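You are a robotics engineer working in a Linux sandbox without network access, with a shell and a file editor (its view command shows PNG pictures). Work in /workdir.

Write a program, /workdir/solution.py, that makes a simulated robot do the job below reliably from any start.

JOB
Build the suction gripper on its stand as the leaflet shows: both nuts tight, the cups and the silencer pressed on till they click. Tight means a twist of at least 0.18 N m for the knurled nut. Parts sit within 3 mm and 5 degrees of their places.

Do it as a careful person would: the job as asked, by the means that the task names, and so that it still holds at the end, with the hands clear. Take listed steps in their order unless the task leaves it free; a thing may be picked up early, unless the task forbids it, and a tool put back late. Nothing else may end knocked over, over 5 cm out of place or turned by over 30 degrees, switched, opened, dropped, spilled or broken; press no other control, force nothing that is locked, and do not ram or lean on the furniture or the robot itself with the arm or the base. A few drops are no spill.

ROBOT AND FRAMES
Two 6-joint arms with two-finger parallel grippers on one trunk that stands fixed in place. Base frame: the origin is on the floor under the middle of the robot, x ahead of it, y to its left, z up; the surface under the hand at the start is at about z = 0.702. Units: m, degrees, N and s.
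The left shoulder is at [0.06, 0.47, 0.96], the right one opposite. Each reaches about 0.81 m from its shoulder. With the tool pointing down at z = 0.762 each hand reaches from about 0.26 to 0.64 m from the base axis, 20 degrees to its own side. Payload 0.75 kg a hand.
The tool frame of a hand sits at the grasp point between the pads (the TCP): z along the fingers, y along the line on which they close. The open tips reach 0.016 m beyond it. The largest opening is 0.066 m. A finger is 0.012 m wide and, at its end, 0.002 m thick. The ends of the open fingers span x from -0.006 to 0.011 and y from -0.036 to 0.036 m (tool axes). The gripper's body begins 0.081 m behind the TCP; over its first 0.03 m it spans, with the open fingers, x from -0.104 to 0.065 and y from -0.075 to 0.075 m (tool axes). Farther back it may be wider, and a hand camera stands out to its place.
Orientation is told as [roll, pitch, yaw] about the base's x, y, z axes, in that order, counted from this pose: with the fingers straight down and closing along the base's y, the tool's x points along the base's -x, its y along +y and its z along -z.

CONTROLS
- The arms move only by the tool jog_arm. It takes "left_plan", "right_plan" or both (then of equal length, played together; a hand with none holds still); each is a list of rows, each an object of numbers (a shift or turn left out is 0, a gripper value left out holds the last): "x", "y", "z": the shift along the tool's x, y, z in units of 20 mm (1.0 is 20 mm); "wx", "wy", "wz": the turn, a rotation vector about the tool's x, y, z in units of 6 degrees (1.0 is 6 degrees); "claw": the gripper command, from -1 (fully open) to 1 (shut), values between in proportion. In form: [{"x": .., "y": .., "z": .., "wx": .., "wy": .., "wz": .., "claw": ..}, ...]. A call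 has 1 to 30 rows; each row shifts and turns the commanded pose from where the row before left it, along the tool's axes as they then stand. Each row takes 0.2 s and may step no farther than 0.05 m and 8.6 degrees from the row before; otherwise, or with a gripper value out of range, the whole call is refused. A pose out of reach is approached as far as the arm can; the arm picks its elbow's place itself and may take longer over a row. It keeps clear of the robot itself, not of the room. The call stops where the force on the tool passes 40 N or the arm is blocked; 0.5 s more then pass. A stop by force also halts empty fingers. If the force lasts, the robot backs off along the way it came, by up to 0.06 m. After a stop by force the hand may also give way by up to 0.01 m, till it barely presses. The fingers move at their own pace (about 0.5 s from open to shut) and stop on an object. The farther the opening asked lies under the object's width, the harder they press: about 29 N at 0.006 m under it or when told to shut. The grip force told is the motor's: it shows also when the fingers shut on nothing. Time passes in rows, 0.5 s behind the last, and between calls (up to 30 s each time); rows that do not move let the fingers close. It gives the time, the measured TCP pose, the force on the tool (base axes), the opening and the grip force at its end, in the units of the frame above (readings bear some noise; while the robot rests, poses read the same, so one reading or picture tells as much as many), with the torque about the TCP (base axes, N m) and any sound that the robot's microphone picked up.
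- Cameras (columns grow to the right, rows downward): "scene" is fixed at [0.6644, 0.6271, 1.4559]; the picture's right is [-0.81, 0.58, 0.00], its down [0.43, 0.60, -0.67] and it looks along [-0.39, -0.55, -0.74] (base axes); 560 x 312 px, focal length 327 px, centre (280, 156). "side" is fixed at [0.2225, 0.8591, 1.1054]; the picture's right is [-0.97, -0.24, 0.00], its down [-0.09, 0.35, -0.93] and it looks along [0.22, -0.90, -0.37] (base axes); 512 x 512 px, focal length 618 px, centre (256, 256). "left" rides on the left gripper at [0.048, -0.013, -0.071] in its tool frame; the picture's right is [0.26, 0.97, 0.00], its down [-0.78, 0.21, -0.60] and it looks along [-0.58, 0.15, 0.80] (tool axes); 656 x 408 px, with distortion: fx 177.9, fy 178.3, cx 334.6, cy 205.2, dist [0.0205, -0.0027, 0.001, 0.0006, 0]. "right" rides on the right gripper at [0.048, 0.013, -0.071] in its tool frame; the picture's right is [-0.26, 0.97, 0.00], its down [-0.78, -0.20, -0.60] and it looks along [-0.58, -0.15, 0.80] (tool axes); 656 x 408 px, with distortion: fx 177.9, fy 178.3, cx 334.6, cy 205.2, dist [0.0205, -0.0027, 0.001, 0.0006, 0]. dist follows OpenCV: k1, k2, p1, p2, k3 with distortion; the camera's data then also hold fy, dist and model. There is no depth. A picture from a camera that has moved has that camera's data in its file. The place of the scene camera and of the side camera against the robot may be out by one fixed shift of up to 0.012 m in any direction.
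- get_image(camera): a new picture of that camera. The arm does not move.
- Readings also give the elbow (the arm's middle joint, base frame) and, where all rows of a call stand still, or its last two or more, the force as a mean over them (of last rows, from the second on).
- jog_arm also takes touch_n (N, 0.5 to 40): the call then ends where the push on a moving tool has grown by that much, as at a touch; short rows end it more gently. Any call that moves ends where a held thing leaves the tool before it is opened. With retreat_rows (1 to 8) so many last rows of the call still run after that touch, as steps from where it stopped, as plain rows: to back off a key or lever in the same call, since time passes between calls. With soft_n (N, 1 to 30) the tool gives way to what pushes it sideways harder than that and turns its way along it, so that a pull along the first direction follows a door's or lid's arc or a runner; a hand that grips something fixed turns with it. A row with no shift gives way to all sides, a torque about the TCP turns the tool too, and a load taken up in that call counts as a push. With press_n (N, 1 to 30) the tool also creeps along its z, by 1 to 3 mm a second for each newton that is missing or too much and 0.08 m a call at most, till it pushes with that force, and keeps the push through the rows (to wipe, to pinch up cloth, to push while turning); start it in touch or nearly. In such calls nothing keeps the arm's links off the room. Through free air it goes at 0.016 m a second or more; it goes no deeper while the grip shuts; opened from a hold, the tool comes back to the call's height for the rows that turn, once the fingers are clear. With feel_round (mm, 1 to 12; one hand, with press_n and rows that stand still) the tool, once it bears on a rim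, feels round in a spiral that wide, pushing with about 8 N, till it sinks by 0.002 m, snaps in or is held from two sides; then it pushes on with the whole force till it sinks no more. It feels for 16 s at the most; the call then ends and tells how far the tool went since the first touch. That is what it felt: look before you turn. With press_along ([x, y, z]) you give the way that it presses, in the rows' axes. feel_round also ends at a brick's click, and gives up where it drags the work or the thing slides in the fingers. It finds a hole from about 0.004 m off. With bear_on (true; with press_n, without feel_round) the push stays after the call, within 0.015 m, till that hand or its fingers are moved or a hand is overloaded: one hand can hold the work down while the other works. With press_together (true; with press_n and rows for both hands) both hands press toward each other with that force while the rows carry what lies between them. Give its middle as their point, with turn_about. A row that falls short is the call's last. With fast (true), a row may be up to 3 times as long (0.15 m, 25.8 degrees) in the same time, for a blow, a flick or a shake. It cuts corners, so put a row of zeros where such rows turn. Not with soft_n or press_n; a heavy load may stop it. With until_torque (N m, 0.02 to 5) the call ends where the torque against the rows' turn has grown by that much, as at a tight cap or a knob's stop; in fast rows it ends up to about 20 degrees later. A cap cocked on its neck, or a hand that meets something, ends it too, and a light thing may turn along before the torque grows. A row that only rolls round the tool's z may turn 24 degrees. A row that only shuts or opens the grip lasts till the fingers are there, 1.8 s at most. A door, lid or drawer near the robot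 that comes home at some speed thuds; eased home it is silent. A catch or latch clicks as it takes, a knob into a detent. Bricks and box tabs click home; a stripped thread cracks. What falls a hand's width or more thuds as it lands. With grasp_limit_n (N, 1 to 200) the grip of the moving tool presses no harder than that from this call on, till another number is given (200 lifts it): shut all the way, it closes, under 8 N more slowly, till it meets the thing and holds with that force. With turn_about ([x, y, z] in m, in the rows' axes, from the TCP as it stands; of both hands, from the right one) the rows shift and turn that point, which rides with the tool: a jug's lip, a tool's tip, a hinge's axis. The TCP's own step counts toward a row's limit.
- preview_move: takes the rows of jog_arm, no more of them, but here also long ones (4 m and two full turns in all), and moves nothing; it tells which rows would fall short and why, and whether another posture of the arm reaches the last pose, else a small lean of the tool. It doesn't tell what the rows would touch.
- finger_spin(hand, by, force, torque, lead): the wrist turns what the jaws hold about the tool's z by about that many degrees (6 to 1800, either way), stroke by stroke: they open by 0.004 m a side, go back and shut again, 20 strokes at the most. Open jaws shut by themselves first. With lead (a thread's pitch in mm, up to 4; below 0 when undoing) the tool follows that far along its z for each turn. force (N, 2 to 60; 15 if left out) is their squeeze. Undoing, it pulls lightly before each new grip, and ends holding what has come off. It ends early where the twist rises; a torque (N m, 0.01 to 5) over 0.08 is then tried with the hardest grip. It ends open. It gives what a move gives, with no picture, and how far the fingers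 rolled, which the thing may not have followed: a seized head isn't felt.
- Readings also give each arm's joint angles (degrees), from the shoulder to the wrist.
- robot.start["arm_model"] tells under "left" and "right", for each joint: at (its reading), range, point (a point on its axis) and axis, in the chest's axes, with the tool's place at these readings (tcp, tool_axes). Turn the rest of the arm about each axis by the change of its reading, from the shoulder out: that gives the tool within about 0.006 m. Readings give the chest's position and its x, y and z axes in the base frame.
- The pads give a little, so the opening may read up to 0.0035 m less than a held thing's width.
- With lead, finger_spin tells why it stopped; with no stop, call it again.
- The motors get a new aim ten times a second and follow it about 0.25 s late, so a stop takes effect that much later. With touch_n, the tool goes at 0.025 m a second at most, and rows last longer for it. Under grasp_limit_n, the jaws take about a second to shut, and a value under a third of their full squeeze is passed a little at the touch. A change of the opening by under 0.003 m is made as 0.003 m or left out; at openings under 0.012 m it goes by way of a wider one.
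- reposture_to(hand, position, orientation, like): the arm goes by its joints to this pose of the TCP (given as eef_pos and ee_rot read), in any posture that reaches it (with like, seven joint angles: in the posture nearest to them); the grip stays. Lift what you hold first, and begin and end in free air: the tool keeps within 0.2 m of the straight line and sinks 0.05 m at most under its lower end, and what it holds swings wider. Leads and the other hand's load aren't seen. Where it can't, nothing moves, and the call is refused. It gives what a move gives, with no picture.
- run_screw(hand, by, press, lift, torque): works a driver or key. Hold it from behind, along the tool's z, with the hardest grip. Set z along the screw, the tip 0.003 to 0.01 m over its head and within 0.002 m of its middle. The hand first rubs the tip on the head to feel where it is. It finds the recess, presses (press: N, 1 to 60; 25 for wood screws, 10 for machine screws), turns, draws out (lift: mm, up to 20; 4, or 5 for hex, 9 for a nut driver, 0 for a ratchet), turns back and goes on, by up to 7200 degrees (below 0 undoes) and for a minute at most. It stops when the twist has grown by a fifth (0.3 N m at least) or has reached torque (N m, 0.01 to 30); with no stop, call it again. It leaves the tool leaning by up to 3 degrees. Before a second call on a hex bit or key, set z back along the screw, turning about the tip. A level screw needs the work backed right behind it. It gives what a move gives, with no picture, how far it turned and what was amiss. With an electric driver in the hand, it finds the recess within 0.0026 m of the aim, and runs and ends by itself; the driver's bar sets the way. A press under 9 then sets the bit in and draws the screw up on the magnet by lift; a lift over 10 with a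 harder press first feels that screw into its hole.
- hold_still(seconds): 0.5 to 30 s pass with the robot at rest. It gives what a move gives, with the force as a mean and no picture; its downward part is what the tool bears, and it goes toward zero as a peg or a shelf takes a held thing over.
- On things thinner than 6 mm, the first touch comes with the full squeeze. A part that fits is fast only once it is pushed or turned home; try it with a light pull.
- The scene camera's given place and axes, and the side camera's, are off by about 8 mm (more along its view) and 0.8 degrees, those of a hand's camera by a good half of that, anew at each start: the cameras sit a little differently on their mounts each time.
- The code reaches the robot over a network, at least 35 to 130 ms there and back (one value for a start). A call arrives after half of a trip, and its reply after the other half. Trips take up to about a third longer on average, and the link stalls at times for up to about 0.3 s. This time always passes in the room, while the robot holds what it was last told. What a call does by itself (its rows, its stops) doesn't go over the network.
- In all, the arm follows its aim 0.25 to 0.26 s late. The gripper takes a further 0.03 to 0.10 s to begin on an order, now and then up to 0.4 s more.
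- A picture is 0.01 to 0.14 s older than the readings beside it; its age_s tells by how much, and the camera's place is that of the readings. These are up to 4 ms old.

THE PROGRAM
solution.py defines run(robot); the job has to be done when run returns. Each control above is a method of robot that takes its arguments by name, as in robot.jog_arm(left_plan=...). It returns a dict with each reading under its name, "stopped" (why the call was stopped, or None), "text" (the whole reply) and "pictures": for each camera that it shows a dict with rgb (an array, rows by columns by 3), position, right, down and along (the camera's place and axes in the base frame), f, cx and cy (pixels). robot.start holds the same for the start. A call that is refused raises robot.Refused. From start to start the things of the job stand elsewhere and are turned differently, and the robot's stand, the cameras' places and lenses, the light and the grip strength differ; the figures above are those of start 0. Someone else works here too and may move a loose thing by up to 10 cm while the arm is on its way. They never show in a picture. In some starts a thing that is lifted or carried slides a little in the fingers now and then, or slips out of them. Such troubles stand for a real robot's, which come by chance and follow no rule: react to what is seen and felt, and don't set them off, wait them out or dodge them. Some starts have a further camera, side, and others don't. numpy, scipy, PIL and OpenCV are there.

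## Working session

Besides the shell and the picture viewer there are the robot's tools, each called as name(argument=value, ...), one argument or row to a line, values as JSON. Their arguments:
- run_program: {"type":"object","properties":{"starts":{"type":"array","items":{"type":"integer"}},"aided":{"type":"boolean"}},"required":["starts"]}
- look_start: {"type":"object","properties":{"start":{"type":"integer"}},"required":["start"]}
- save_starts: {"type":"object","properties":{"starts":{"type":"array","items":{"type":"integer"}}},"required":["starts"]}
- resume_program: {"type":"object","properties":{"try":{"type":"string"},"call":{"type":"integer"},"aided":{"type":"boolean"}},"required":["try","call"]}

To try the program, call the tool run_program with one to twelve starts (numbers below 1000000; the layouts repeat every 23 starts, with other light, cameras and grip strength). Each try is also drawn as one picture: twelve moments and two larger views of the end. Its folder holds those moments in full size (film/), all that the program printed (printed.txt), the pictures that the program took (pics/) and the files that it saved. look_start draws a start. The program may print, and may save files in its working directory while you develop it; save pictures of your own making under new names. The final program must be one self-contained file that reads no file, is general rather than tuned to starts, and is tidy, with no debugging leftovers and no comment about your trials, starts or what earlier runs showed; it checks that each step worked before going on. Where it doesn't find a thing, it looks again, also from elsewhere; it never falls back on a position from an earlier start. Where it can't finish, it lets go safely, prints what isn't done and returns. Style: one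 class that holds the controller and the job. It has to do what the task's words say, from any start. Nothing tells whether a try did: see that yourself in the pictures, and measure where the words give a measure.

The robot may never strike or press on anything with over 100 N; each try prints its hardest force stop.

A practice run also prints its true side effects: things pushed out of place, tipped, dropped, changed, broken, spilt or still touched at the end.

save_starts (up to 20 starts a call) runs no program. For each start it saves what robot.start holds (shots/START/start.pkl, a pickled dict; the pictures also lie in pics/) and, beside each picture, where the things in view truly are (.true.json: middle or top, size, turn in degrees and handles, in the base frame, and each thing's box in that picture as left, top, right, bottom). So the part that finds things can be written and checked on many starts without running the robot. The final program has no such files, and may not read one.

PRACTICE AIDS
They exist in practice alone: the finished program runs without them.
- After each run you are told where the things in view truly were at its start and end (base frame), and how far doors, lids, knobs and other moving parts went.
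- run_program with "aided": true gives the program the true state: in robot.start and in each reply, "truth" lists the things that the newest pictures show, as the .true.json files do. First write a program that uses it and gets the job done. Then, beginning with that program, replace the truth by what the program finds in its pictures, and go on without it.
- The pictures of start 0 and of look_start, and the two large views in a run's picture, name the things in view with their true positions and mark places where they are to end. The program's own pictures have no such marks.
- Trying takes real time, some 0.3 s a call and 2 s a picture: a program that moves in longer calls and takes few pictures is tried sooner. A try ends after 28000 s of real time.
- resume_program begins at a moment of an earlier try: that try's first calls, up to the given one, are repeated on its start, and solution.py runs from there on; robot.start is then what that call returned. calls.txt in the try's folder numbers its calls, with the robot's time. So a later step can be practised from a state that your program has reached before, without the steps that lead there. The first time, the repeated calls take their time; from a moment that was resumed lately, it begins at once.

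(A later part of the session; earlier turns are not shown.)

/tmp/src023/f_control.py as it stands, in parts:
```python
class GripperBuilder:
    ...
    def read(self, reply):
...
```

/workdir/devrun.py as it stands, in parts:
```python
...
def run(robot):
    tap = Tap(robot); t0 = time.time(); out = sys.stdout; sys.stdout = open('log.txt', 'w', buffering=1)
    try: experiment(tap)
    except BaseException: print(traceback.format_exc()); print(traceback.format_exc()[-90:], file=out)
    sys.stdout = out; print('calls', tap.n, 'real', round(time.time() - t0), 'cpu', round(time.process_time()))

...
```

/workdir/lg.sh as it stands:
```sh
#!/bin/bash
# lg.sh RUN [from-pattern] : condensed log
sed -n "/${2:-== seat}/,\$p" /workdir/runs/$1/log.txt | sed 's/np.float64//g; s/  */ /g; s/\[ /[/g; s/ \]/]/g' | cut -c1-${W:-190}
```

run_program(
  starts=[49,60,67,52,68,53,48,46,47,50,54,57],
  aided=false,
)

```text
start 49: the program ran to its end; ended at 2375 s after 1623 calls; force stops 0; side effects: none; picture: runs/023_start49/film.png
truly, at the start (base frame, m): gripper manifold middle [0.456, 0.22, 0.729], turned -4.0 degrees; keeper plate middle [0.489, -0.216, 0.72], turned 2.0 degrees; suction stem middle [0.356, 0.367, 0.745], turned -96.0 degrees; suction stem middle [0.351, 0.319, 0.745], turned -96.0 degrees; suction stem middle [0.406, 0.362, 0.745], turned -96.0 degrees; suction stem middle [0.401, 0.314, 0.745], turned -96.0 degrees; suction stem middle [0.456, 0.357, 0.745], turned -96.0 degrees; suction stem middle [0.451, 0.309, 0.745], turned -96.0 degrees; spacer middle [0.506, 0.351, 0.733], turned -96.0 degrees; spacer middle [0.501, 0.304, 0.733], turned -96.0 degrees; green suction cup middle [0.357, -0.009, 0.713], turned 157.0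 degrees; green suction cup middle [0.551, -0.16, 0.718], turned -65.0 degrees; red suction cup middle [0.394, -0.082, 0.718], turned 19.0 degrees; red suction cup middle [0.316, -0.087, 0.718], turned 50.0 degrees; orange suction cup middle [0.441, -0.105, 0.716], turned 170.0 degrees; orange suction cup middle [0.52, -0.059, 0.722], turned 60.0 degrees
truly, at the end (base frame, m): gripper manifold middle [0.505, 0.0, 0.759], turned -89.0 degrees; keeper plate middle [0.505, 0.02, 0.772], turned 90.0 degrees; suction stem middle [0.488, 0.02, 0.773], turned 162.0 degrees; suction stem middle [0.489, -0.03, 0.773], turned -44.0 degrees; suction stem middle [0.522, 0.071, 0.773], turned 136.0 degrees; suction stem middle [0.522, 0.02, 0.773], turned 172.0 degrees; suction stem middle [0.488, 0.071, 0.773], turned -74.0 degrees; suction stem middle [0.523, -0.029, 0.773], turned -164.0 degrees; spacer middle [0.506, -0.07, 0.761], turned 139.0 degrees; spacer middle [0.504, 0.11, 0.761], turned -85.0 degrees; green suction cup middle [0.522, 0.071, 0.816], turned 8.0 degrees; green suction cup middle [0.488, 0.071, 0.816], turned 177.0 degrees; red suction cup middle [0.488, 0.02, 0.816], turned 49.0 degrees; red suction cup middle [0.522, 0.02, 0.816], turned -25.0 degrees; orange suction cup middle [0.489, -0.03, 0.816], turned 167.0 degrees; orange suction cup middle [0.523, -0.029, 0.816], turned 43.0 degrees
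left [] t 2375
calls 1623 real 3528 cpu 158

start 60: the program ran to its end; ended at 1925 s after 1276 calls; force stops 0; side effects: none; picture: runs/023_start60/film.png
truly, at the start (base frame, m): gripper manifold middle [0.476, 0.033, 0.729], turned -4.0 degrees; keeper plate middle [0.424, -0.43, 0.72], turned 2.0 degrees; suction stem middle [0.362, 0.18, 0.745], turned -84.0 degrees; suction stem middle [0.368, 0.132, 0.745], turned -84.0 degrees; suction stem middle [0.412, 0.185, 0.745], turned -84.0 degrees; suction stem middle [0.417, 0.137, 0.745], turned -84.0 degrees; suction stem middle [0.462, 0.19, 0.745], turned -84.0 degrees; suction stem middle [0.467, 0.143, 0.745], turned -84.0 degrees; spacer middle [0.512, 0.196, 0.733], turned -84.0 degrees; spacer middle [0.517, 0.148, 0.733], turned -84.0 degrees; green suction cup middle [0.297, -0.321, 0.713], turned 175.0 degrees; green suction cup middle [0.379, -0.347, 0.713], turned 69.0 degrees; red suction cup middle [0.389, -0.281, 0.718], turned 126.0 degrees; red suction cup middle [0.483, -0.256, 0.728], turned 6.0 degrees; orange suction cup middle [0.496, -0.508, 0.728], turned 73.0 degrees; orange suction cup middle [0.506, -0.367, 0.712], turned -72.0 degrees
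truly, at the end (base frame, m): gripper manifold middle [0.505, -0.2, 0.759], turned -90.0 degrees; keeper plate middle [0.504, -0.18, 0.772], turned -90.0 degrees; suction stem middle [0.521, -0.23, 0.773], turned -75.0 degrees; suction stem middle [0.522, -0.129, 0.773], turned -45.0 degrees; suction stem middle [0.488, -0.13, 0.773], turned 105.0 degrees; suction stem middle [0.521, -0.179, 0.773], turned -45.0 degrees; suction stem middle [0.488, -0.179, 0.773], turned -135.0 degrees; suction stem middle [0.487, -0.229, 0.773], turned 150.0 degrees; spacer middle [0.505, -0.089, 0.761], turned -56.0 degrees; spacer middle [0.504, -0.269, 0.761], turned -70.0 degrees; green suction cup middle [0.522, -0.129, 0.816], turned -165.0 degrees; green suction cup middle [0.488, -0.13, 0.816], turned -168.0 degrees; red suction cup middle [0.521, -0.179, 0.816], turned -68.0 degrees; red suction cup middle [0.488, -0.179, 0.816], turned 169.0 degrees; orange suction cup middle [0.521, -0.23, 0.816], turned -82.0 degrees; orange suction cup middle [0.487, -0.229, 0.816], turned -156.0 degrees
left [] t 1925
calls 1276 real 2948 cpu 116

start 67: the program ran to its end; ended at 2085 s after 1298 calls; force stops 0; side effects: none; picture: runs/023_start67/film.png
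truly, at the start (base frame, m): gripper manifold middle [0.323, 0.209, 0.729], turned -5.0 degrees; keeper plate middle [0.395, -0.23, 0.72], turned -3.0 degrees; suction stem middle [0.288, 0.366, 0.745], turned -73.0 degrees; suction stem middle [0.302, 0.32, 0.745], turned -73.0 degrees; suction stem middle [0.336, 0.38, 0.745], turned -73.0 degrees; suction stem middle [0.35, 0.334, 0.745], turned -73.0 degrees; suction stem middle [0.384, 0.395, 0.745], turned -73.0 degrees; suction stem middle [0.398, 0.349, 0.745], turned -73.0 degrees; spacer middle [0.432, 0.409, 0.733], turned -73.0 degrees; spacer middle [0.446, 0.363, 0.733], turned -73.0 degrees; green suction cup middle [0.21, 0.001, 0.713], turned 150.0 degrees; green suction cup middle [0.262, -0.349, 0.718], turned 156.0 degrees; red suction cup middle [0.35, -0.088, 0.719], turned -95.0 degrees; red suction cup middle [0.212, -0.374, 0.718], turned -163.0 degrees; orange suction cup middle [0.362, -0.146, 0.716], turned -93.0 degrees; orange suction cup middle [0.268, -0.267, 0.712], turned -107.0 degrees
truly, at the end (base frame, m): gripper manifold middle [0.405, 0.0, 0.759], turned -91.0 degrees; keeper plate middle [0.405, 0.019, 0.772], turned -90.0 degrees; suction stem middle [0.387, -0.03, 0.773], turned 176.0 degrees; suction stem middle [0.388, 0.07, 0.773], turned -145.0 degrees; suction stem middle [0.388, 0.02, 0.773], turned 174.0 degrees; suction stem middle [0.422, -0.031, 0.773], turned 136.0 degrees; suction stem middle [0.422, 0.02, 0.773], turned 135.0 degrees; suction stem middle [0.422, 0.07, 0.773], turned 154.0 degrees; spacer middle [0.406, 0.11, 0.761], turned 120.0 degrees; spacer middle [0.404, -0.07, 0.761], turned -38.0 degrees; green suction cup middle [0.422, 0.07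, 0.816], turned 147.0 degrees; green suction cup middle [0.388, 0.07, 0.816], turned -43.0 degrees; red suction cup middle [0.422, 0.02, 0.816], turned -176.0 degrees; red suction cup middle [0.388, 0.02, 0.816], turned 27.0 degrees; orange suction cup middle [0.422, -0.031, 0.816], turned -77.0 degrees; orange suction cup middle [0.387, -0.03, 0.816], turned -79.0 degrees
left [] t 2085
calls 1298 real 3136 cpu 134

start 52: the program ran to its end; ended at 2552 s after 1829 calls; force stops 0; side effects: none; picture: runs/023_start52/film.png
truly, at the start (base frame, m): gripper manifold middle [0.503, 0.189, 0.729], turned 7.0 degrees; keeper plate middle [0.571, -0.26, 0.72], turned 6.0 degrees; suction stem middle [0.426, 0.378, 0.745], turned -100.0 degrees; suction stem middle [0.417, 0.331, 0.745], turned -100.0 degrees; suction stem middle [0.475, 0.369, 0.745], turned -100.0 degrees; suction stem middle [0.466, 0.321, 0.745], turned -100.0 degrees; suction stem middle [0.524, 0.36, 0.745], turned -100.0 degrees; suction stem middle [0.516, 0.312, 0.745], turned -100.0 degrees; spacer middle [0.574, 0.35, 0.733], turned -100.0 degrees; spacer middle [0.565, 0.303, 0.733], turned -100.0 degrees; green suction cup middle [0.408, -0.171, 0.713], turned -121.0 degrees; green suction cup middle [0.47, -0.128, 0.713], turned -130.0 degrees; red suction cup middle [0.492, -0.063, 0.718], turned -164.0 degrees; red suction cup middle [0.563, -0.061, 0.728], turned 107.0 degrees; orange suction cup middle [0.646, -0.401, 0.728], turned -78.0 degrees; orange suction cup middle [0.362, -0.308, 0.712], turned 148.0 degrees
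truly, at the end (base frame, m): gripper manifold middle [0.555, 0.0, 0.759], turned -89.0 degrees; keeper plate middle [0.555, 0.019, 0.772], turned 90.0 degrees; suction stem middle [0.538, 0.07, 0.773], turned 166.0 degrees; suction stem middle [0.572, 0.07, 0.773], turned 119.0 degrees; suction stem middle [0.572, -0.03, 0.773], turned -46.0 degrees; suction stem middle [0.572, 0.02, 0.773], turned -165.0 degrees; suction stem middle [0.538, 0.02, 0.773], turned -44.0 degrees; suction stem middle [0.538, -0.03, 0.773], turned -44.0 degrees; spacer middle [0.556, -0.07, 0.761], turned -68.0 degrees; spacer middle [0.554, 0.11, 0.761], turned -99.0 degrees; green suction cup middle [0.538, 0.07, 0.816], turned -160.0 degrees; green suction cup middle [0.572, 0.07, 0.816], turned 39.0 degrees; red suction cup middle [0.538, 0.02, 0.816], turned -134.0 degrees; red suction cup middle [0.572, 0.02, 0.816], turned 105.0 degrees; orange suction cup middle [0.538, -0.03, 0.816], turned 147.0 degrees; orange suction cup middle [0.572, -0.03, 0.816], turned -90.0 degrees
left [] t 2552
calls 1829 real 3803 cpu 136

start 68: the program ran to its end; ended at 2254 s after 1417 calls; force stops 0; side effects: none; picture: runs/023_start68/film.png
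truly, at the start (base frame, m): gripper manifold middle [0.484, 0.031, 0.729], turned 31.0 degrees; keeper plate middle [0.558, -0.376, 0.72], turned 7.0 degrees; suction stem middle [0.423, 0.209, 0.745], turned -91.0 degrees; suction stem middle [0.423, 0.161, 0.745], turned -91.0 degrees; suction stem middle [0.473, 0.208, 0.745], turned -91.0 degrees; suction stem middle [0.473, 0.16, 0.745], turned -91.0 degrees; suction stem middle [0.523, 0.208, 0.745], turned -91.0 degrees; suction stem middle [0.523, 0.16, 0.745], turned -91.0 degrees; spacer middle [0.573, 0.207, 0.733], turned -91.0 degrees; spacer middle [0.573, 0.159, 0.733], turned -91.0 degrees; green suction cup middle [0.344, -0.436, 0.713], turned 150.0 degrees; green suction cup middle [0.512, -0.48, 0.729], turned 69.0 degrees; red suction cup middle [0.554, -0.224, 0.728], turned -158.0 degrees; red suction cup middle [0.45, -0.159, 0.718], turned -121.0 degrees; orange suction cup middle [0.527, -0.338, 0.712], turned 67.0 degrees; orange suction cup middle [0.385, -0.287, 0.712], turned -153.0 degrees
truly, at the end (base frame, m): gripper manifold middle [0.555, -0.15, 0.759], turned -89.0 degrees; keeper plate middle [0.555, -0.13, 0.772], turned 91.0 degrees; suction stem middle [0.571, -0.08, 0.773], turned -165.0 degrees; suction stem middle [0.572, -0.13, 0.773], turned -44.0 degrees; suction stem middle [0.573, -0.18, 0.773], turned -45.0 degrees; suction stem middle [0.538, -0.08, 0.773], turned -156.0 degrees; suction stem middle [0.538, -0.131, 0.773], turned -104.0 degrees; suction stem middle [0.539, -0.181, 0.773], turned -134.0 degrees; spacer middle [0.556, -0.22, 0.761], turned -116.0 degrees; spacer middle [0.555, -0.041, 0.761], turned -68.0 degrees; green suction cup middle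 [0.538, -0.08, 0.816], turned 164.0 degrees; green suction cup middle [0.571, -0.08, 0.816], turned -108.0 degrees; red suction cup middle [0.538, -0.131, 0.816], turned -169.0 degrees; red suction cup middle [0.572, -0.13, 0.816], turned -72.0 degrees; orange suction cup middle [0.573, -0.18, 0.816], turned -41.0 degrees; orange suction cup middle [0.539, -0.181, 0.816], turned 166.0 degrees
left [] t 2254
calls 1417 real 3347 cpu 132

start 53: the program ran to its end; ended at 2476 s after 1648 calls; force stops 0; side effects: none; picture: runs/023_start53/film.png
truly, at the start (base frame, m): gripper manifold middle [0.496, 0.157, 0.729], turned 8.0 degrees; keeper plate middle [0.532, -0.285, 0.72], turned -3.0 degrees; suction stem middle [0.422, 0.31, 0.745], turned -89.0 degrees; suction stem middle [0.423, 0.262, 0.745], turned -89.0 degrees; suction stem middle [0.472, 0.311, 0.745], turned -89.0 degrees; suction stem middle [0.473, 0.263, 0.745], turned -89.0 degrees; suction stem middle [0.522, 0.312, 0.745], turned -89.0 degrees; suction stem middle [0.523, 0.264, 0.745], turned -89.0 degrees; spacer middle [0.572, 0.313, 0.733], turned -89.0 degrees; spacer middle [0.573, 0.265, 0.733], turned -89.0 degrees; green suction cup middle [0.418, -0.217, 0.713], turned -140.0 degrees; green suction cup middle [0.596, -0.409, 0.729], turned 102.0 degrees; red suction cup middle [0.363, -0.402, 0.718], turned 39.0 degrees; red suction cup middle [0.582, -0.199, 0.718], turned 158.0 degrees; orange suction cup middle [0.437, -0.185, 0.712], turned -98.0 degrees; orange suction cup middle [0.587, -0.078, 0.722], turned 142.0 degrees
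truly, at the end (base frame, m): gripper manifold middle [0.555, -0.05, 0.759], turned -89.0 degrees; keeper plate middle [0.555, -0.029, 0.772], turned 90.0 degrees; suction stem middle [0.572, 0.02, 0.773], turned -16.0 degrees; suction stem middle [0.572, -0.03, 0.773], turned -165.0 degrees; suction stem middle [0.539, -0.08, 0.773], turned 165.0 degrees; suction stem middle [0.572, -0.079, 0.773], turned 165.0 degrees; suction stem middle [0.538, 0.02, 0.773], turned -47.0 degrees; suction stem middle [0.538, -0.03, 0.773], turned -44.0 degrees; spacer middle [0.554, 0.06, 0.761], turned -69.0 degrees; spacer middle [0.556, -0.12, 0.761], turned 160.0 degrees; green suction cup middle [0.572, 0.02, 0.816], turned -153.0 degrees; green suction cup middle [0.538, 0.02, 0.816], turned -99.0 degrees; red suction cup middle [0.572, -0.03, 0.816], turned 151.0 degrees; red suction cup middle [0.538, -0.03, 0.816], turned 112.0 degrees; orange suction cup middle [0.539, -0.08, 0.816], turned -166.0 degrees; orange suction cup middle [0.572, -0.079, 0.816], turned 144.0 degrees
left [] t 2476
calls 1648 real 3590 cpu 121

start 48: the program ran to its end; ended at 2124 s after 1441 calls; force stops 0; side effects: none; picture: runs/023_start48/film.png
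truly, at the start (base frame, m): gripper manifold middle [0.455, 0.176, 0.729], turned 0.0 degrees; keeper plate middle [0.49, -0.272, 0.72], turned 0.0 degrees; suction stem middle [0.365, 0.329, 0.745], turned -96.0 degrees; suction stem middle [0.36, 0.281, 0.745], turned -96.0 degrees; suction stem middle [0.415, 0.324, 0.745], turned -96.0 degrees; suction stem middle [0.41, 0.276, 0.745], turned -96.0 degrees; suction stem middle [0.465, 0.319, 0.745], turned -96.0 degrees; suction stem middle [0.46, 0.271, 0.745], turned -96.0 degrees; spacer middle [0.514, 0.314, 0.733], turned -96.0 degrees; spacer middle [0.509, 0.266, 0.733], turned -96.0 degrees; green suction cup middle [0.312, -0.161, 0.713], turned 165.0 degrees; green suction cup middle [0.478, -0.322, 0.718], turned 100.0 degrees; red suction cup middle [0.442, -0.206, 0.718], turned 75.0 degrees; red suction cup middle [0.327, -0.407, 0.718], turned -164.0 degrees; orange suction cup middle [0.526, -0.379, 0.728], turned 95.0 degrees; orange suction cup middle [0.476, -0.383, 0.728], turned 67.0 degrees
truly, at the end (base frame, m): gripper manifold middle [0.505, -0.05, 0.759], turned -90.0 degrees; keeper plate middle [0.505, -0.03, 0.772], turned -90.0 degrees; suction stem middle [0.488, -0.029, 0.773], turned -45.0 degrees; suction stem middle [0.488, -0.08, 0.773], turned -15.0 degrees; suction stem middle [0.522, -0.03, 0.773], turned -14.0 degrees; suction stem middle [0.522, 0.02, 0.773], turned 135.0 degrees; suction stem middle [0.522, -0.08, 0.773], turned -45.0 degrees; suction stem middle [0.488, 0.02, 0.773], turned 162.0 degrees; spacer middle [0.505, 0.061, 0.761], turned 8.0 degrees; spacer middle [0.504, -0.12, 0.761], turned 171.0 degrees; green suction cup middle [0.522, 0.02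, 0.816], turned -170.0 degrees; green suction cup middle [0.488, 0.02, 0.816], turned 172.0 degrees; red suction cup middle [0.522, -0.03, 0.816], turned 16.0 degrees; red suction cup middle [0.488, -0.029, 0.816], turned -59.0 degrees; orange suction cup middle [0.522, -0.08, 0.816], turned 22.0 degrees; orange suction cup middle [0.488, -0.08, 0.816], turned -148.0 degrees
left [] t 2124
calls 1441 real 3310 cpu 125

start 46: the program ran to its end; ended at 1946 s after 1281 calls; force stops 0; side effects: none; picture: runs/023_start46/film.png
truly, at the start (base frame, m): gripper manifold middle [0.422, 0.272, 0.729], turned 0.0 degrees; keeper plate middle [0.431, -0.184, 0.72], turned -3.0 degrees; suction stem middle [0.375, 0.414, 0.745], turned -98.0 degrees; suction stem middle [0.369, 0.366, 0.745], turned -98.0 degrees; suction stem middle [0.425, 0.407, 0.745], turned -98.0 degrees; suction stem middle [0.419, 0.359, 0.745], turned -98.0 degrees; suction stem middle [0.474, 0.4, 0.745], turned -98.0 degrees; suction stem middle [0.468, 0.353, 0.745], turned -98.0 degrees; spacer middle [0.524, 0.394, 0.733], turned -98.0 degrees; spacer middle [0.518, 0.346, 0.733], turned -98.0 degrees; green suction cup middle [0.303, -0.35, 0.713], turned -127.0 degrees; green suction cup middle [0.433, -0.274, 0.729], turned -164.0 degrees; red suction cup middle [0.491, -0.262, 0.734], turned -105.0 degrees; red suction cup middle [0.344, -0.287, 0.734], turned -50.0 degrees; orange suction cup middle [0.27, -0.086, 0.712], turned 142.0 degrees; orange suction cup middle [0.489, -0.094, 0.716], turned -98.0 degrees
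truly, at the end (base frame, m): gripper manifold middle [0.455, 0.05, 0.759], turned -90.0 degrees; keeper plate middle [0.455, 0.07, 0.772], turned 90.0 degrees; suction stem middle [0.438, 0.07, 0.773], turned 148.0 degrees; suction stem middle [0.438, 0.019, 0.773], turned 160.0 degrees; suction stem middle [0.472, 0.121, 0.773], turned 75.0 degrees; suction stem middle [0.472, 0.07, 0.773], turned 111.0 degrees; suction stem middle [0.438, 0.12, 0.773], turned 26.0 degrees; suction stem middle [0.473, 0.02, 0.773], turned 132.0 degrees; spacer middle [0.455, 0.16, 0.761], turned -79.0 degrees; spacer middle [0.456, -0.02, 0.761], turned -161.0 degrees; green suction cup middle [0.438, 0.12, 0.816], turned 175.0 degrees; green suction cup middle [0.472, 0.121, 0.816], turned -159.0 degrees; red suction cup middle [0.472, 0.07, 0.816], turned -29.0 degrees; red suction cup middle [0.438, 0.07, 0.816], turned 37.0 degrees; orange suction cup middle [0.438, 0.019, 0.816], turned -87.0 degrees; orange suction cup middle [0.473, 0.02, 0.816], turned -13.0 degrees
left [] t 1946
calls 1281 real 3136 cpu 122

start 47: the program ran to its end; ended at 3397 s after 1847 calls; force stops 0; side effects: none; picture: runs/023_start47/film.png
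truly, at the start (base frame, m): gripper manifold middle [0.435, 0.234, 0.729], turned 3.0 degrees; keeper plate middle [0.49, -0.172, 0.72], turned 0.0 degrees; suction stem middle [0.357, 0.415, 0.745], turned -93.0 degrees; suction stem middle [0.354, 0.367, 0.745], turned -93.0 degrees; suction stem middle [0.407, 0.412, 0.745], turned -93.0 degrees; suction stem middle [0.404, 0.364, 0.745], turned -93.0 degrees; suction stem middle [0.456, 0.41, 0.745], turned -93.0 degrees; suction stem middle [0.454, 0.362, 0.745], turned -93.0 degrees; spacer middle [0.506, 0.408, 0.733], turned -93.0 degrees; spacer middle [0.504, 0.36, 0.733], turned -93.0 degrees; green suction cup middle [0.482, -0.025, 0.723], turned -170.0 degrees; green suction cup middle [0.409, -0.213, 0.713], turned 65.0 degrees; red suction cup middle [0.355, -0.356, 0.716], turned 45.0 degrees; red suction cup middle [0.55, -0.003, 0.728], turned 13.0 degrees; orange suction cup middle [0.313, -0.098, 0.712], turned -143.0 degrees; orange suction cup middle [0.497, -0.135, 0.712], turned 80.0 degrees
truly, at the end (base frame, m): gripper manifold middle [0.505, 0.05, 0.759], turned -90.0 degrees; keeper plate middle [0.502, -0.137, 0.713], turned -9.0 degrees; suction stem middle [0.487, 0.07, 0.773], turned 3.0 degrees; suction stem middle [0.488, 0.019, 0.773], turned 17.0 degrees; suction stem middle [0.522, 0.07, 0.773], turned -36.0 degrees; suction stem middle [0.521, 0.02, 0.773], turned -16.0 degrees; suction stem middle [0.521, 0.12, 0.773], turned -29.0 degrees; suction stem middle [0.488, 0.12, 0.773], turned 3.0 degrees; spacer middle [0.505, -0.02, 0.761], turned -7.0 degrees; spacer middle [0.505, 0.16, 0.761], turned -78.0 degrees; green suction cup middle [0.389, -0.035, 0.713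], turned -177.0 degrees; green suction cup middle [0.405, -0.22, 0.713], turned 88.0 degrees; red suction cup middle [0.355, -0.356, 0.716], turned 45.0 degrees; red suction cup middle [0.377, 0.046, 0.718], turned 73.0 degrees; orange suction cup middle [0.313, -0.098, 0.712], turned -143.0 degrees; orange suction cup middle [0.444, -0.394, 0.718], turned -173.0 degrees
left [9, 10, 11, 12, 13, 14, 15, 16, 17, 18] t 3397
calls 1847 real 4373 cpu 680

start 50: the program ran to its end; ended at 1921 s after 1224 calls; force stops 0; side effects: none; picture: runs/023_start50/film.png
truly, at the start (base frame, m): gripper manifold middle [0.422, 0.263, 0.729], turned -7.0 degrees; keeper plate middle [0.434, -0.192, 0.72], turned -3.0 degrees; suction stem middle [0.362, 0.427, 0.745], turned -95.0 degrees; suction stem middle [0.358, 0.379, 0.745], turned -95.0 degrees; suction stem middle [0.412, 0.423, 0.745], turned -95.0 degrees; suction stem middle [0.407, 0.375, 0.745], turned -95.0 degrees; suction stem middle [0.461, 0.418, 0.745], turned -95.0 degrees; suction stem middle [0.457, 0.371, 0.745], turned -95.0 degrees; spacer middle [0.511, 0.414, 0.733], turned -95.0 degrees; spacer middle [0.507, 0.366, 0.733], turned -95.0 degrees; green suction cup middle [0.527, -0.111, 0.713], turned -36.0 degrees; green suction cup middle [0.455, -0.308, 0.729], turned 73.0 degrees; red suction cup middle [0.37, -0.322, 0.734], turned 93.0 degrees; red suction cup middle [0.269, -0.248, 0.718], turned -34.0 degrees; orange suction cup middle [0.256, -0.144, 0.712], turned -134.0 degrees; orange suction cup middle [0.419, 0.012, 0.722], turned -178.0 degrees
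truly, at the end (base frame, m): gripper manifold middle [0.455, 0.05, 0.759], turned -89.0 degrees; keeper plate middle [0.455, 0.07, 0.772], turned 91.0 degrees; suction stem middle [0.439, 0.02, 0.773], turned -3.0 degrees; suction stem middle [0.438, 0.07, 0.773], turned 2.0 degrees; suction stem middle [0.473, 0.021, 0.773], turned -44.0 degrees; suction stem middle [0.438, 0.12, 0.773], turned 172.0 degrees; suction stem middle [0.472, 0.071, 0.773], turned 136.0 degrees; suction stem middle [0.472, 0.121, 0.773], turned 105.0 degrees; spacer middle [0.454, 0.16, 0.761], turned 140.0 degrees; spacer middle [0.456, -0.02, 0.761], turned 132.0 degrees; green suction cup middle [0.438, 0.12, 0.816], turned 74.0 degrees; green suction cup middle [0.472, 0.121, 0.816], turned -30.0 degrees; red suction cup middle [0.472, 0.071, 0.816], turned 47.0 degrees; red suction cup middle [0.438, 0.07, 0.816], turned -165.0 degrees; orange suction cup middle [0.473, 0.021, 0.816], turned -152.0 degrees; orange suction cup middle [0.439, 0.02, 0.816], turned 164.0 degrees
left [] t 1921
calls 1224 real 2922 cpu 89

start 54: the program ran to its end; ended at 1830 s after 1166 calls; force stops 0; side effects: none; picture: runs/023_start54/film.png
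truly, at the start (base frame, m): gripper manifold middle [0.405, 0.146, 0.729], turned 57.0 degrees; keeper plate middle [0.49, -0.225, 0.72], turned -6.0 degrees; suction stem middle [0.423, 0.372, 0.745], turned -77.0 degrees; suction stem middle [0.434, 0.325, 0.745], turned -77.0 degrees; suction stem middle [0.472, 0.383, 0.745], turned -77.0 degrees; suction stem middle [0.483, 0.337, 0.745], turned -77.0 degrees; suction stem middle [0.521, 0.395, 0.745], turned -77.0 degrees; suction stem middle [0.532, 0.348, 0.745], turned -77.0 degrees; spacer middle [0.57, 0.406, 0.733], turned -77.0 degrees; spacer middle [0.58, 0.359, 0.733], turned -77.0 degrees; green suction cup middle [0.334, -0.177, 0.713], turned -91.0 degrees; green suction cup middle [0.539, -0.159, 0.713], turned -76.0 degrees; red suction cup middle [0.316, -0.331, 0.718], turned 171.0 degrees; red suction cup middle [0.431, -0.132, 0.718], turned -175.0 degrees; orange suction cup middle [0.393, -0.164, 0.712], turned -150.0 degrees; orange suction cup middle [0.329, -0.362, 0.712], turned 114.0 degrees
truly, at the end (base frame, m): gripper manifold middle [0.505, 0.0, 0.759], turned -90.0 degrees; keeper plate middle [0.505, 0.019, 0.772], turned 90.0 degrees; suction stem middle [0.522, 0.07, 0.773], turned 146.0 degrees; suction stem middle [0.522, 0.019, 0.773], turned -167.0 degrees; suction stem middle [0.521, -0.031, 0.773], turned -45.0 degrees; suction stem middle [0.488, 0.07, 0.773], turned -15.0 degrees; suction stem middle [0.488, 0.019, 0.773], turned -45.0 degrees; suction stem middle [0.487, -0.031, 0.773], turned -158.0 degrees; spacer middle [0.506, 0.11, 0.761], turned -125.0 degrees; spacer middle [0.505, -0.07, 0.761], turned -78.0 degrees; green suction cup middle [0.522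, 0.07, 0.816], turned 158.0 degrees; green suction cup middle [0.488, 0.07, 0.816], turned 154.0 degrees; red suction cup middle [0.522, 0.019, 0.816], turned 112.0 degrees; red suction cup middle [0.488, 0.019, 0.816], turned -132.0 degrees; orange suction cup middle [0.521, -0.031, 0.816], turned -180.0 degrees; orange suction cup middle [0.487, -0.031, 0.816], turned 168.0 degrees
left [] t 1830
calls 1166 real 2871 cpu 105

start 57: the program ran to its end; ended at 2613 s after 1849 calls; force stops 0; side effects: none; picture: runs/023_start57/film.png
truly, at the start (base frame, m): gripper manifold middle [0.413, 0.135, 0.729], turned -10.0 degrees; keeper plate middle [0.44, -0.322, 0.72], turned 0.0 degrees; suction stem middle [0.353, 0.298, 0.745], turned -89.0 degrees; suction stem middle [0.353, 0.25, 0.745], turned -89.0 degrees; suction stem middle [0.403, 0.298, 0.745], turned -89.0 degrees; suction stem middle [0.403, 0.25, 0.745], turned -89.0 degrees; suction stem middle [0.453, 0.299, 0.745], turned -89.0 degrees; suction stem middle [0.453, 0.251, 0.745], turned -89.0 degrees; spacer middle [0.503, 0.3, 0.733], turned -89.0 degrees; spacer middle [0.503, 0.252, 0.733], turned -89.0 degrees; green suction cup middle [0.352, -0.261, 0.713], turned 177.0 degrees; green suction cup middle [0.525, -0.464, 0.729], turned 178.0 degrees; red suction cup middle [0.31, -0.136, 0.718], turned 105.0 degrees; red suction cup middle [0.318, -0.412, 0.734], turned 65.0 degrees; orange suction cup middle [0.384, -0.276, 0.712], turned 6.0 degrees; orange suction cup middle [0.264, -0.283, 0.712], turned -129.0 degrees
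truly, at the end (base frame, m): gripper manifold middle [0.455, -0.1, 0.759], turned -90.0 degrees; keeper plate middle [0.455, -0.08, 0.772], turned 90.0 degrees; suction stem middle [0.438, -0.031, 0.773], turned -15.0 degrees; suction stem middle [0.438, -0.13, 0.773], turned 167.0 degrees; suction stem middle [0.472, -0.03, 0.773], turned -14.0 degrees; suction stem middle [0.438, -0.08, 0.773], turned 166.0 degrees; suction stem middle [0.472, -0.08, 0.773], turned -45.0 degrees; suction stem middle [0.473, -0.13, 0.773], turned -165.0 degrees; green suction cup middle [0.438, -0.031, 0.816], turned 168.0 degrees; green suction cup middle [0.472, -0.03, 0.816], turned 98.0 degrees; red suction cup middle [0.472, -0.08, 0.816], turned -155.0 degrees; red suction cup middle [0.438, -0.08, 0.816], turned -178.0 degrees; orange suction cup middle [0.438, -0.13, 0.816], turned 126.0 degrees; orange suction cup middle [0.473, -0.13, 0.816], turned -58.0 degrees; knurled nut middle [0.455, 0.01, 0.783], turned -114.0 degrees; knurled nut middle [0.455, -0.17, 0.783], turned -76.0 degrees
left [] t 2613
calls 1849 real 4026 cpu 143
```

```bash
cd /workdir; for s in 46 47 48 49 50 52 53 54 57 60 67 68; do echo "$s: HB $(grep -c 'HELD BACK' runs/023_start$s/log.txt) UN $(grep -c UNSETTLED runs/023_start$s/log.txt) $(grep SETBACK runs/023_start$s/log.txt | sed 's/ *SETBACK //; s/\[.*//' | sort | uniq -c | tr -s ' ' | tr '\n' ';')"; done; W=200 ./lg.sh 023_start47 '== seat 9' | grep -v 'hint\|closer\|manifold [01B]\|stand\|^ #' | head -70
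```

```text
46: HB 1 UN 2 
47: HB 2 UN 1  1 a grasp missed ; 18 a part (keeper) was not found ;
48: HB 2 UN 4  1 a nut was upside down ; 3 a part has moved in the fingers ; 1 a part slipped out of the fingers ;
49: HB 0 UN 4  2 a nut was upside down ; 1 a part (keeper) was not found ; 1 a part did not go in ; 1 a part does not sit at its place ; 1 a part has moved in the fingers ; 1 a part is not where it was ; 2 a part slipped out of the fingers ;
50: HB 0 UN 2  1 a part did not go in ;
52: HB 1 UN 11  1 a grasp missed ; 5 a part did not go in ; 1 a part does not sit at its place ; 1 a part has moved in the fingers ; 2 a part slipped out of the fingers ;
53: HB 0 UN 4  3 a part did not go in ; 2 a part is not where it was ;
54: HB 1 UN 0  1 a part did not go in ;
57: HB 5 UN 1  1 a nut was upside down ; 6 a part did not go in ; 2 a part has moved in the fingers ; 3 a part slipped out of the fingers ; 1 the part in the hand is not seen as it should be ;
60: HB 0 UN 2  2 a part has moved in the fingers ;
67: HB 2 UN 1  1 a part does not sit at its place ; 3 a part has moved in the fingers ; 1 a part is not where it was ; 2 the part in the hand is not seen as it should be ;
68: HB 0 UN 3  1 a part did not go in ; 1 a part has moved in the fingers ; 1 a part is not where it was ;
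== seat 9 keeper call 568 t 875 cpu 95
 seek keeper stage 0 [483.7 -178.23 721.07]
 plate keeper q 0.14 m 73 blue 0.00 [496.61 -141.24 714.32]
 plate keeper q 0.08 m 43 blue 0.00 [447.27 -132.48 714.27]
 plate keeper q 0.09 m 18 blue 0.00 [496.17 -143.56 707.22]
 fallen q 0.10 m 59 s 0.43 [456.98 -173.08 668.71] [0.05 0.26 0.96]
 seek keeper stage 1 [483.7 -178.23 721.07]
 plate keeper q 0.16 m 85 blue 0.00 [497.12 -142.26 712.66]
 plate keeper q 0.07 m 46 blue 0.00 [447.65 -133. 713.09]
 plate keeper q 0.02 m 7 blue 0.00 [496.83 -142.68 710.56]
 plate keeper q 0.15 m 34 blue 0.00 [496.42 -143.51 707.66]
 plate keeper q 0.08 m 17 blue 0.00 [496.52 -143.22 707.84]
 fallen q -0.05 m -50 s 0.39 [476.91 -182.21 718.59] [0.12 0.68 0.73]
 seek keeper stage 2 [483.7 -178.23 721.07]
 SHORT path 2
 plate keeper q 0.09 m 61 blue 0.00 [496.98 -141.71 713.89]
 plate keeper q 0.04 m 29 blue 0.00 [447.32 -132.94 713.91]
 plate keeper q 0.02 m 1 blue 0.00 [496.51 -143.2 707.03]
 plate keeper q 0.10 m 79 blue 0.00 [496.61 -140.9 714.08]
 plate keeper q 0.17 m 102 blue 0.00 [496.34 -142.03 713.98]
 plate keeper q 0.09 m 5 blue 0.00 [496.53 -143.23 707.82]
 plate keeper q 0.18 m 126 blue 0.00 [496.96 -141.94 713.83]
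 plate keeper q 0.07 m 20 blue 0.00 [496.3 -143.58 706.96]
 plate keeper q 0.12 m 31 blue 0.00 [496.17 -143.75 707.18]
 plate keeper q 0.10 m 45 blue 0.00 [497.32 -143.35 705.23]
 plate keeper q 0.05 m 13 blue 0.00 [496.59 -143.32 707.08]
 plate keeper q 0.11 m 40 blue 0.00 [496.22 -143.12 706.81]
 fallen q 0.15 m 110 s 0.47 [490.54 -176.15 723.43] [0.02 0.21 0.98]
 SETBACK a part (keeper) was not found [] 
 seek keeper stage 0 [483.6 -178.36 721.14]
 plate keeper q 0.22 m 121 blue 0.00 [496.33 -142.17 714.88]
 plate keeper q 0.21 m 116 blue 0.00 [496.35 -142.14 714.87]
 plate keeper q 0.09 m 27 blue 0.00 [496.3 -144.2 706.06]
 fallen q 0.00 m 3 s 0.46 [489.97 -175.91 716.54] [-0.03 -0.17 0.98]
 seek keeper stage 1 [483.6 -178.36 721.14]
 plate keeper q 0.31 m 206 blue 0.00 [496.22 -142.34 714.12]
 plate keeper q 0.35 m 218 blue 0.00 [496.27 -142.4 713.89]
 plate keeper q 0.30 m 193 blue 0.00 [496.47 -142.24 714.51]
 plate keeper q 0.23 m 162 blue 0.00 [496.36 -142.04 714.3]
 plate keeper q 0.34 m 195 blue 0.00 [496.3 -142.58 713.24]
 plate keeper q 0.28 m 86 blue 0.00 [496.49 -144.07 706.66]
 plate keeper q 0.19 m 62 blue 0.00 [496.09 -143.75 706.33]
 plate keeper q 0.25 m 71 blue 0.00 [496.12 -144.05 706.87]
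 fallen q 0.00 m 4 s 0.46 [490.21 -175.76 716.04] [-0.03 -0.18 0.98]
 seek keeper stage 2 [483.6 -178.36 721.14]
 plate keeper q 0.16 m 120 blue 0.00 [496.09 -142.08 715.3]
 plate keeper q 0.12 m 3 blue 0.00 [495.91 -144.15 706.79]
 plate keeper q 0.17 m 123 blue 0.00 [496.18 -142.12 715.1]
 plate keeper q -0.13 m -76 blue 0.00 [585.8 -216.33 713.34]
 plate keeper q 0.20 m 158 blue 0.00 [496.49 -142.31 714.66]
 plate keeper q 0.17 m 153 blue 0.00 [496.33 -141.98 714.51]
 plate keeper q 0.18 m 154 blue 0.00 [496.26 -142.08 714.57]
 plate keeper q 0.26 m 186 blue 0.00 [496.52 -142.71 713.37]
 plate keeper q 0.22 m 180 blue 0.00 [496.52 -142.58 713.97]
 plate keeper q 0.12 m 39 blue 0.00 [496.05 -144.07 706.42]
 plate keeper q 0.13 m 40 blue 0.00 [496.09 -144.12 706.42]
 plate keeper q 0.17 m 84 blue 0.00 [496.81 -144.11 705.4]
 plate keeper q 0.18 m 66 blue 0.00 [496.13 -143.94 706.38]
 plate keeper q 0.25 m 86 blue 0.00 [496.21 -144.08 706.86]
 plate keeper q 0.18 m 69 blue 0.00 [496.22 -143.99 706.62]
 plate keeper q 0.21 m 80 blue 0.00 [496.2 -143.89 706.51]
 fallen q -0.01 m -8 s 0.46 [490.01 -175.97 716.65] [-0.03 -0.17 0.99]
 SETBACK a part (keeper) was not found [] 
 seek keeper stage 0 [483.52 -178.46 721.18]
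 plate keeper q 0.22 m 106 blue 0.00 [496.6 -142.66 713.76]
 plate keeper q 0.25 m 118 blue 0.00 [496.66 -142.63 713.64]
 plate keeper q 0.11 m 33 blue 0.00 [496.26 -144.15 706.07]
 fallen q 0.02 m 13 s 0.47 [538.5 -184.81 716.32] [-0.01 -0.16 0.99]
 seek keeper stage 1 [483.52 -178.46 721.18]
 plate keeper q 0.37 m 220 blue 0.00 [496.2 -142.65 713.65]
```

View /workdir/runs/023_start47/film.png

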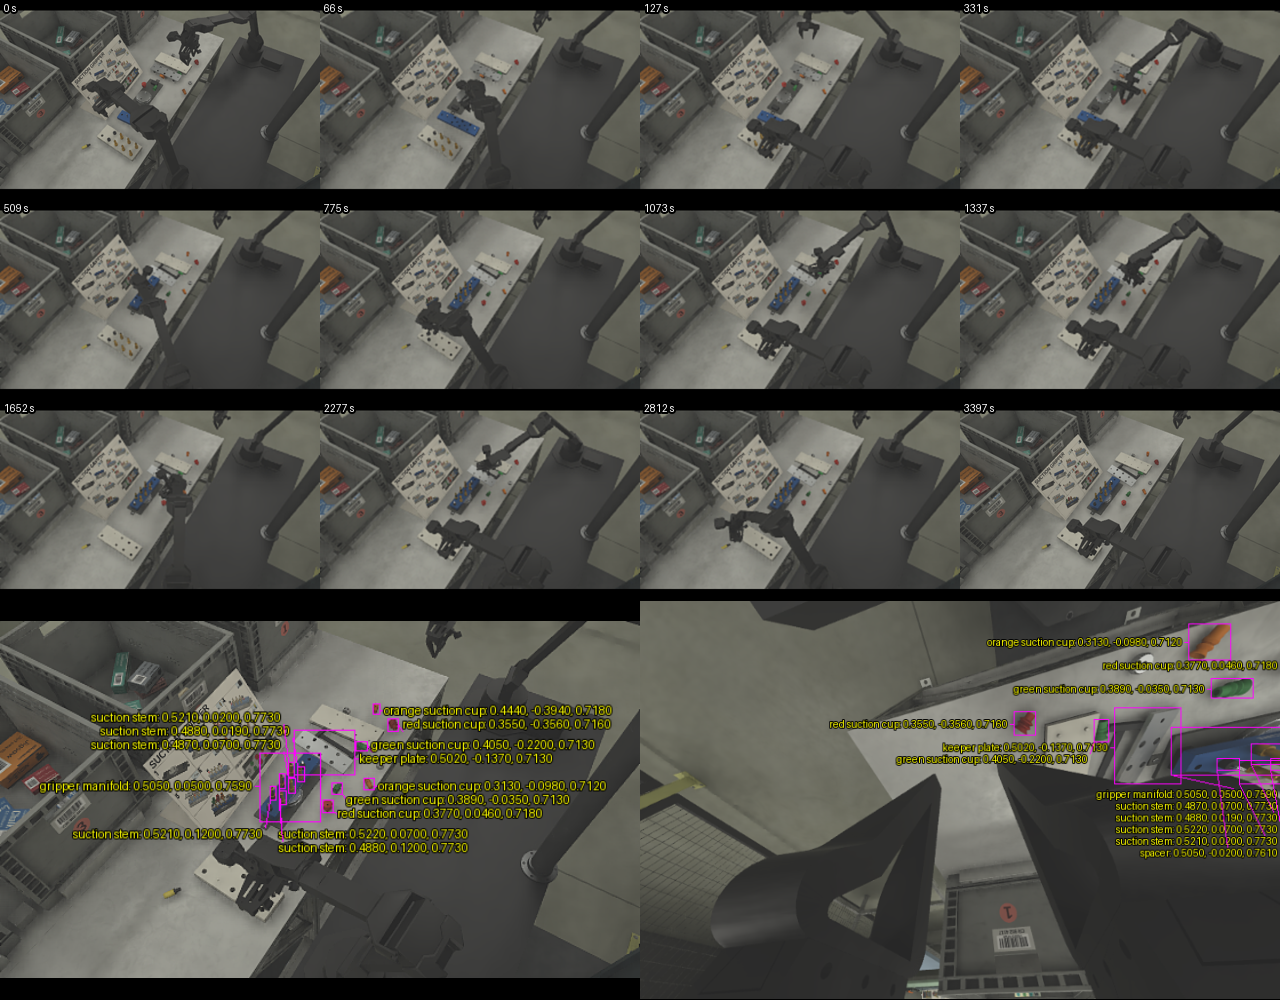

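```bash
cd /workdir && W=170 ./lg.sh 023_start47 'found keeper' | grep -v 'hint\|closer\|manifold [01B]\|stand [01B]' | awk '/== seat 1 /{exit} {print}' | grep -v '^ #' | grep -n 'route\|keeper\|SETB\|GONE\|seek\|HELD\|shut\|put' | head -70 | cut -c1-150; grep -n '== seat 9' -A8 runs/023_start47/log.txt | grep '#'; cat pics.py
```

```text
1: found keeper [483.91 -177.86 720.74] -0.9526509995589323
35: keeper 0.95/240 q0.97 [0. -0.7 0.2 -0.1 0. 0.]
36: keeper 0.92/80 q0.96 [0.4 0.2 0.1 -0. -0.1 0.1]
37: keeper 0.94/273 q0.97 [-0.3 0.3 0. 0.1 -0.1 0.2]
38: keeper 0.98/150 q0.94 [0.5 0.4 0.5 -0.1 -0.1 0.]
39: keeper 0.96/230 q0.95 [0. 0.1 -0.3 -0.1 0.1 -0.]
41: keeper 0.97/275 q0.89 [-0.1 -0.8 -0.4 0.1 -0.1 0.1]
42: keeper 0.99/180 q1.07 [-0.4 -0.3 0.1 0.1 -0. 0.1]
44: keeper BAD 1.00/12 q0.95 [-0.1 0.2 -0. -0. -0. 0.1]
45: keeper 0.97/252 q1.01 [-0.7 0.8 -0.1 0. -0. 0.]
46: keeper 0.97/284 q0.86 [-0.7 1.7 -0.9 -0. 0.2 0.1]
51: route red [547.92 -8.75 728.05] 7.7 right skew 0 toll 0.0 beta -30 h 17 (array([372.66, 40. , 702.]), array([0., 0., 1.]))
52: keeper BAD 0.93/14 q0.76 [0.3 -0.2 0.6 -0. -0. 0.]
55: shut red miss [0.21 -0.19 0.36 0.08 0.13 0.25] w 23.7 4.7
57: route red held 5.4 right skew 0 toll 0.0 beta -27 h 17 (array([372.79, 40. , 702.]), array([0., 0., 1.]))
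60: put red [0.14 0.63 0.42 0.13 0.01 -0.44]
61: keeper BAD 1.00/9 q1.07 [0. -0. 0.1 -0. 0. 0.]
63: route green [478.18 -30.87 724.35] 9.1 right skew 0 toll 0.0 beta -100 h 17 (array([372.79, -55.98, 712.31]), array([0. , 1. , 0.05]))
64: keeper 0.98/180 q1.04 [0. -0. 0.7 -0.2 -0. 0.1]
66: keeper 0.99/171 q1.07 [0.2 0.1 0.3 -0.1 -0. -0.]
68: shut green miss [0.75 0.3 -0.82 -0.17 -0.01 -0.14] w 18.1 5.7
70: keeper 0.99/80 q1.05 [0.2 0.2 0.2 -0.1 -0. 0.1]
71: route green held 7.4 right skew 0 toll 0.0 beta 135 h 16 (array([372.83, -55.98, 712.31]), array([0. , 1. , 0.05]))
74: put green [2.33 1.88 0.46 0.41 -0.18 0.28]
75: keeper 1.00/49 q1.10 [-0.4 -0.2 -0. -0.1 0.1 -0.]
77: seek orange stage 0 [492.25 -140.3 710.73]
78: keeper 0.98/152 q0.97 [0. 0. -0.1 -0. -0.1 0.1]
79: keeper 0.98/143 q1.11 [-0.2 0.1 0.1 0. 0. -0.1]
80: keeper 0.95/255 q0.96 [-0.2 0.3 -0. -0.2 0.1 0.]
82: route!! orange [491.96 -142.01 710.5] 14.6 right skew 0 endwise beta 180 h 16 (array([500.76, -406.16, 710.81]), array([-0.5 , -0.86, 0.05]))
83: keeper 0.93/199 q0.99 [-0.5 0.5 -0.1 0. -0. 0.]
85: keeper 0.96/184 q0.98 [0.6 0.9 0.3 0.1 -0.1 0.]
87: HELD BACK [2.16 -3.55 -0.76 -0.82 -0.07 -0.01] [1.9, 4.7, 13.3]
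88: shut orange miss [2.85 -3.07 -0.49 0.32 0.69 -0.03] w 0.0 26.1
89: SETBACK a grasp missed [] 
90: seek orange stage 0 [490.99 -140.58 711.24]
91: keeper BAD 0.33/68 q-0.70 [-0.3 -0.7 -0.9 -0.1 0.1 0.]
92: keeper BAD 0.28/61 q-0.71 [1.3 -0.8 1.2 -0.1 -0.2 -0.1]
93: keeper BAD 0.27/52 q-1.01 [1.2 0.6 0.4 0.1 -0.2 0.2]
94: GONE keeper [483.59 -178.04 721.04]
95: plate keeper q 0.04 m 26 blue 0.00 [489.26 -147.43 716.5]
96: plate keeper q 0.07 m 48 blue 0.00 [489.47 -147.69 716.72]
97: plate keeper q 0.11 m 27 blue 0.00 [489.23 -148.69 706.95]
99: route orange [497.02 -113.8 714.79] 8.2 right skew 0 toll 0.0 beta 45 h 17 (array([452.9, -400. , 702.]), array([0., 0., 1.]))
102: HELD BACK [-2.74 -4.13 -6.27 -0.33 0.76 -0.68] [-3.8, 1.0, 15.7]
103: shut orange miss [-5.73 5.41 3.27 -0.86 -0.62 0.39] w 16.6 4.2
105: route orange held 6.3 right skew 0 toll 0.0 beta 34 h 15 (array([432.91, -400. , 702.]), array([0., 0., 1.]))
108: put orange [1.24 0.71 0.77 0.39 0.33 0.03]
110: route manifold [435.77 229.36 728.36] 3.3 left skew 0 toll 0.0 beta 20 h 13 seat
111: shut manifold miss [0.88 -0.11 0.61 0.02 -0.08 0.37] w 55.9 33.2
112: route manifold held 1.5 left skew 0 toll 0.0 beta 19 h 14 seat
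663-     #570 right [ 488.43 -168.27  781.04]
665-     #572 right [ 482.8  -173.13  783.08]
666-     #575 right [ 487.31 -179.43  779.71]
# pics.py "[('RUN',[calls]),...],crop=(x0,y0,x1,y1),s=,cols=" : sheet of the pictures at or after these calls
from vdev import *
def P(items,crop=(200,60,460,300),s=1.4,cols=4):
    ims=[];lab=[]
    for run,ns in items:
        G=[l for l in tap(run)[1] if l['name']=='get_image']
        for n in ns:
            l=G[n] if n<0 else next(l for l in G if l['n']>=n); ims.append(rgb(run,l)[crop[1]:crop[3],crop[0]:crop[2]]); lab.append(f"{run[-2:]} {l['n']}")
    sheet(ims,cols,s=s,labels=lab,g=.8)
eval('P('+sys.argv[1]+')')
```

```bash
cd /workdir && grep -n 'route!! orange' -B8 -A14 runs/023_start47/log.txt | grep '#\|route\|HELD' | cut -c1-110; python3 - <<'EOF'
import re
L=open('/workdir/runs/023_start47/log.txt').read().split('\n')
i=[k for k,l in enumerate(L) if 'route!! orange' in l][0]
ns=[int(re.search(r'#(\d+)',l).group(1)) for l in L[i-8:i+16] if '#' in l]; print(ns)
import subprocess
subprocess.run(['python3','pics.py',"[('023_start47',%s)],crop=(130,20,530,330),s=1.0,cols=3"%(ns[-8:][:7]+[570,575])])
EOF
```

```text
257-     #172 right [ 487.86 -139.    769.2 ]
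260-     #174 right [ 477.47 -128.57  771.41]
265:  route!! orange [ 491.96 -142.01  710.5 ] 14.6 right skew 0 endwise beta 180 h 16 (array([ 500.76, -406.1
266-     #177 right [ 483.27 -162.12  763.58]
270-     #179 right [ 491.27 -152.68  746.9 ]
274-    HELD BACK [ 2.16 -3.55 -0.76 -0.82 -0.07 -0.01] [1.9, 4.7, 13.3]
278-     #191 right [ 489.52 -146.81  772.91]
[172, 174, 177, 179, 191]
```

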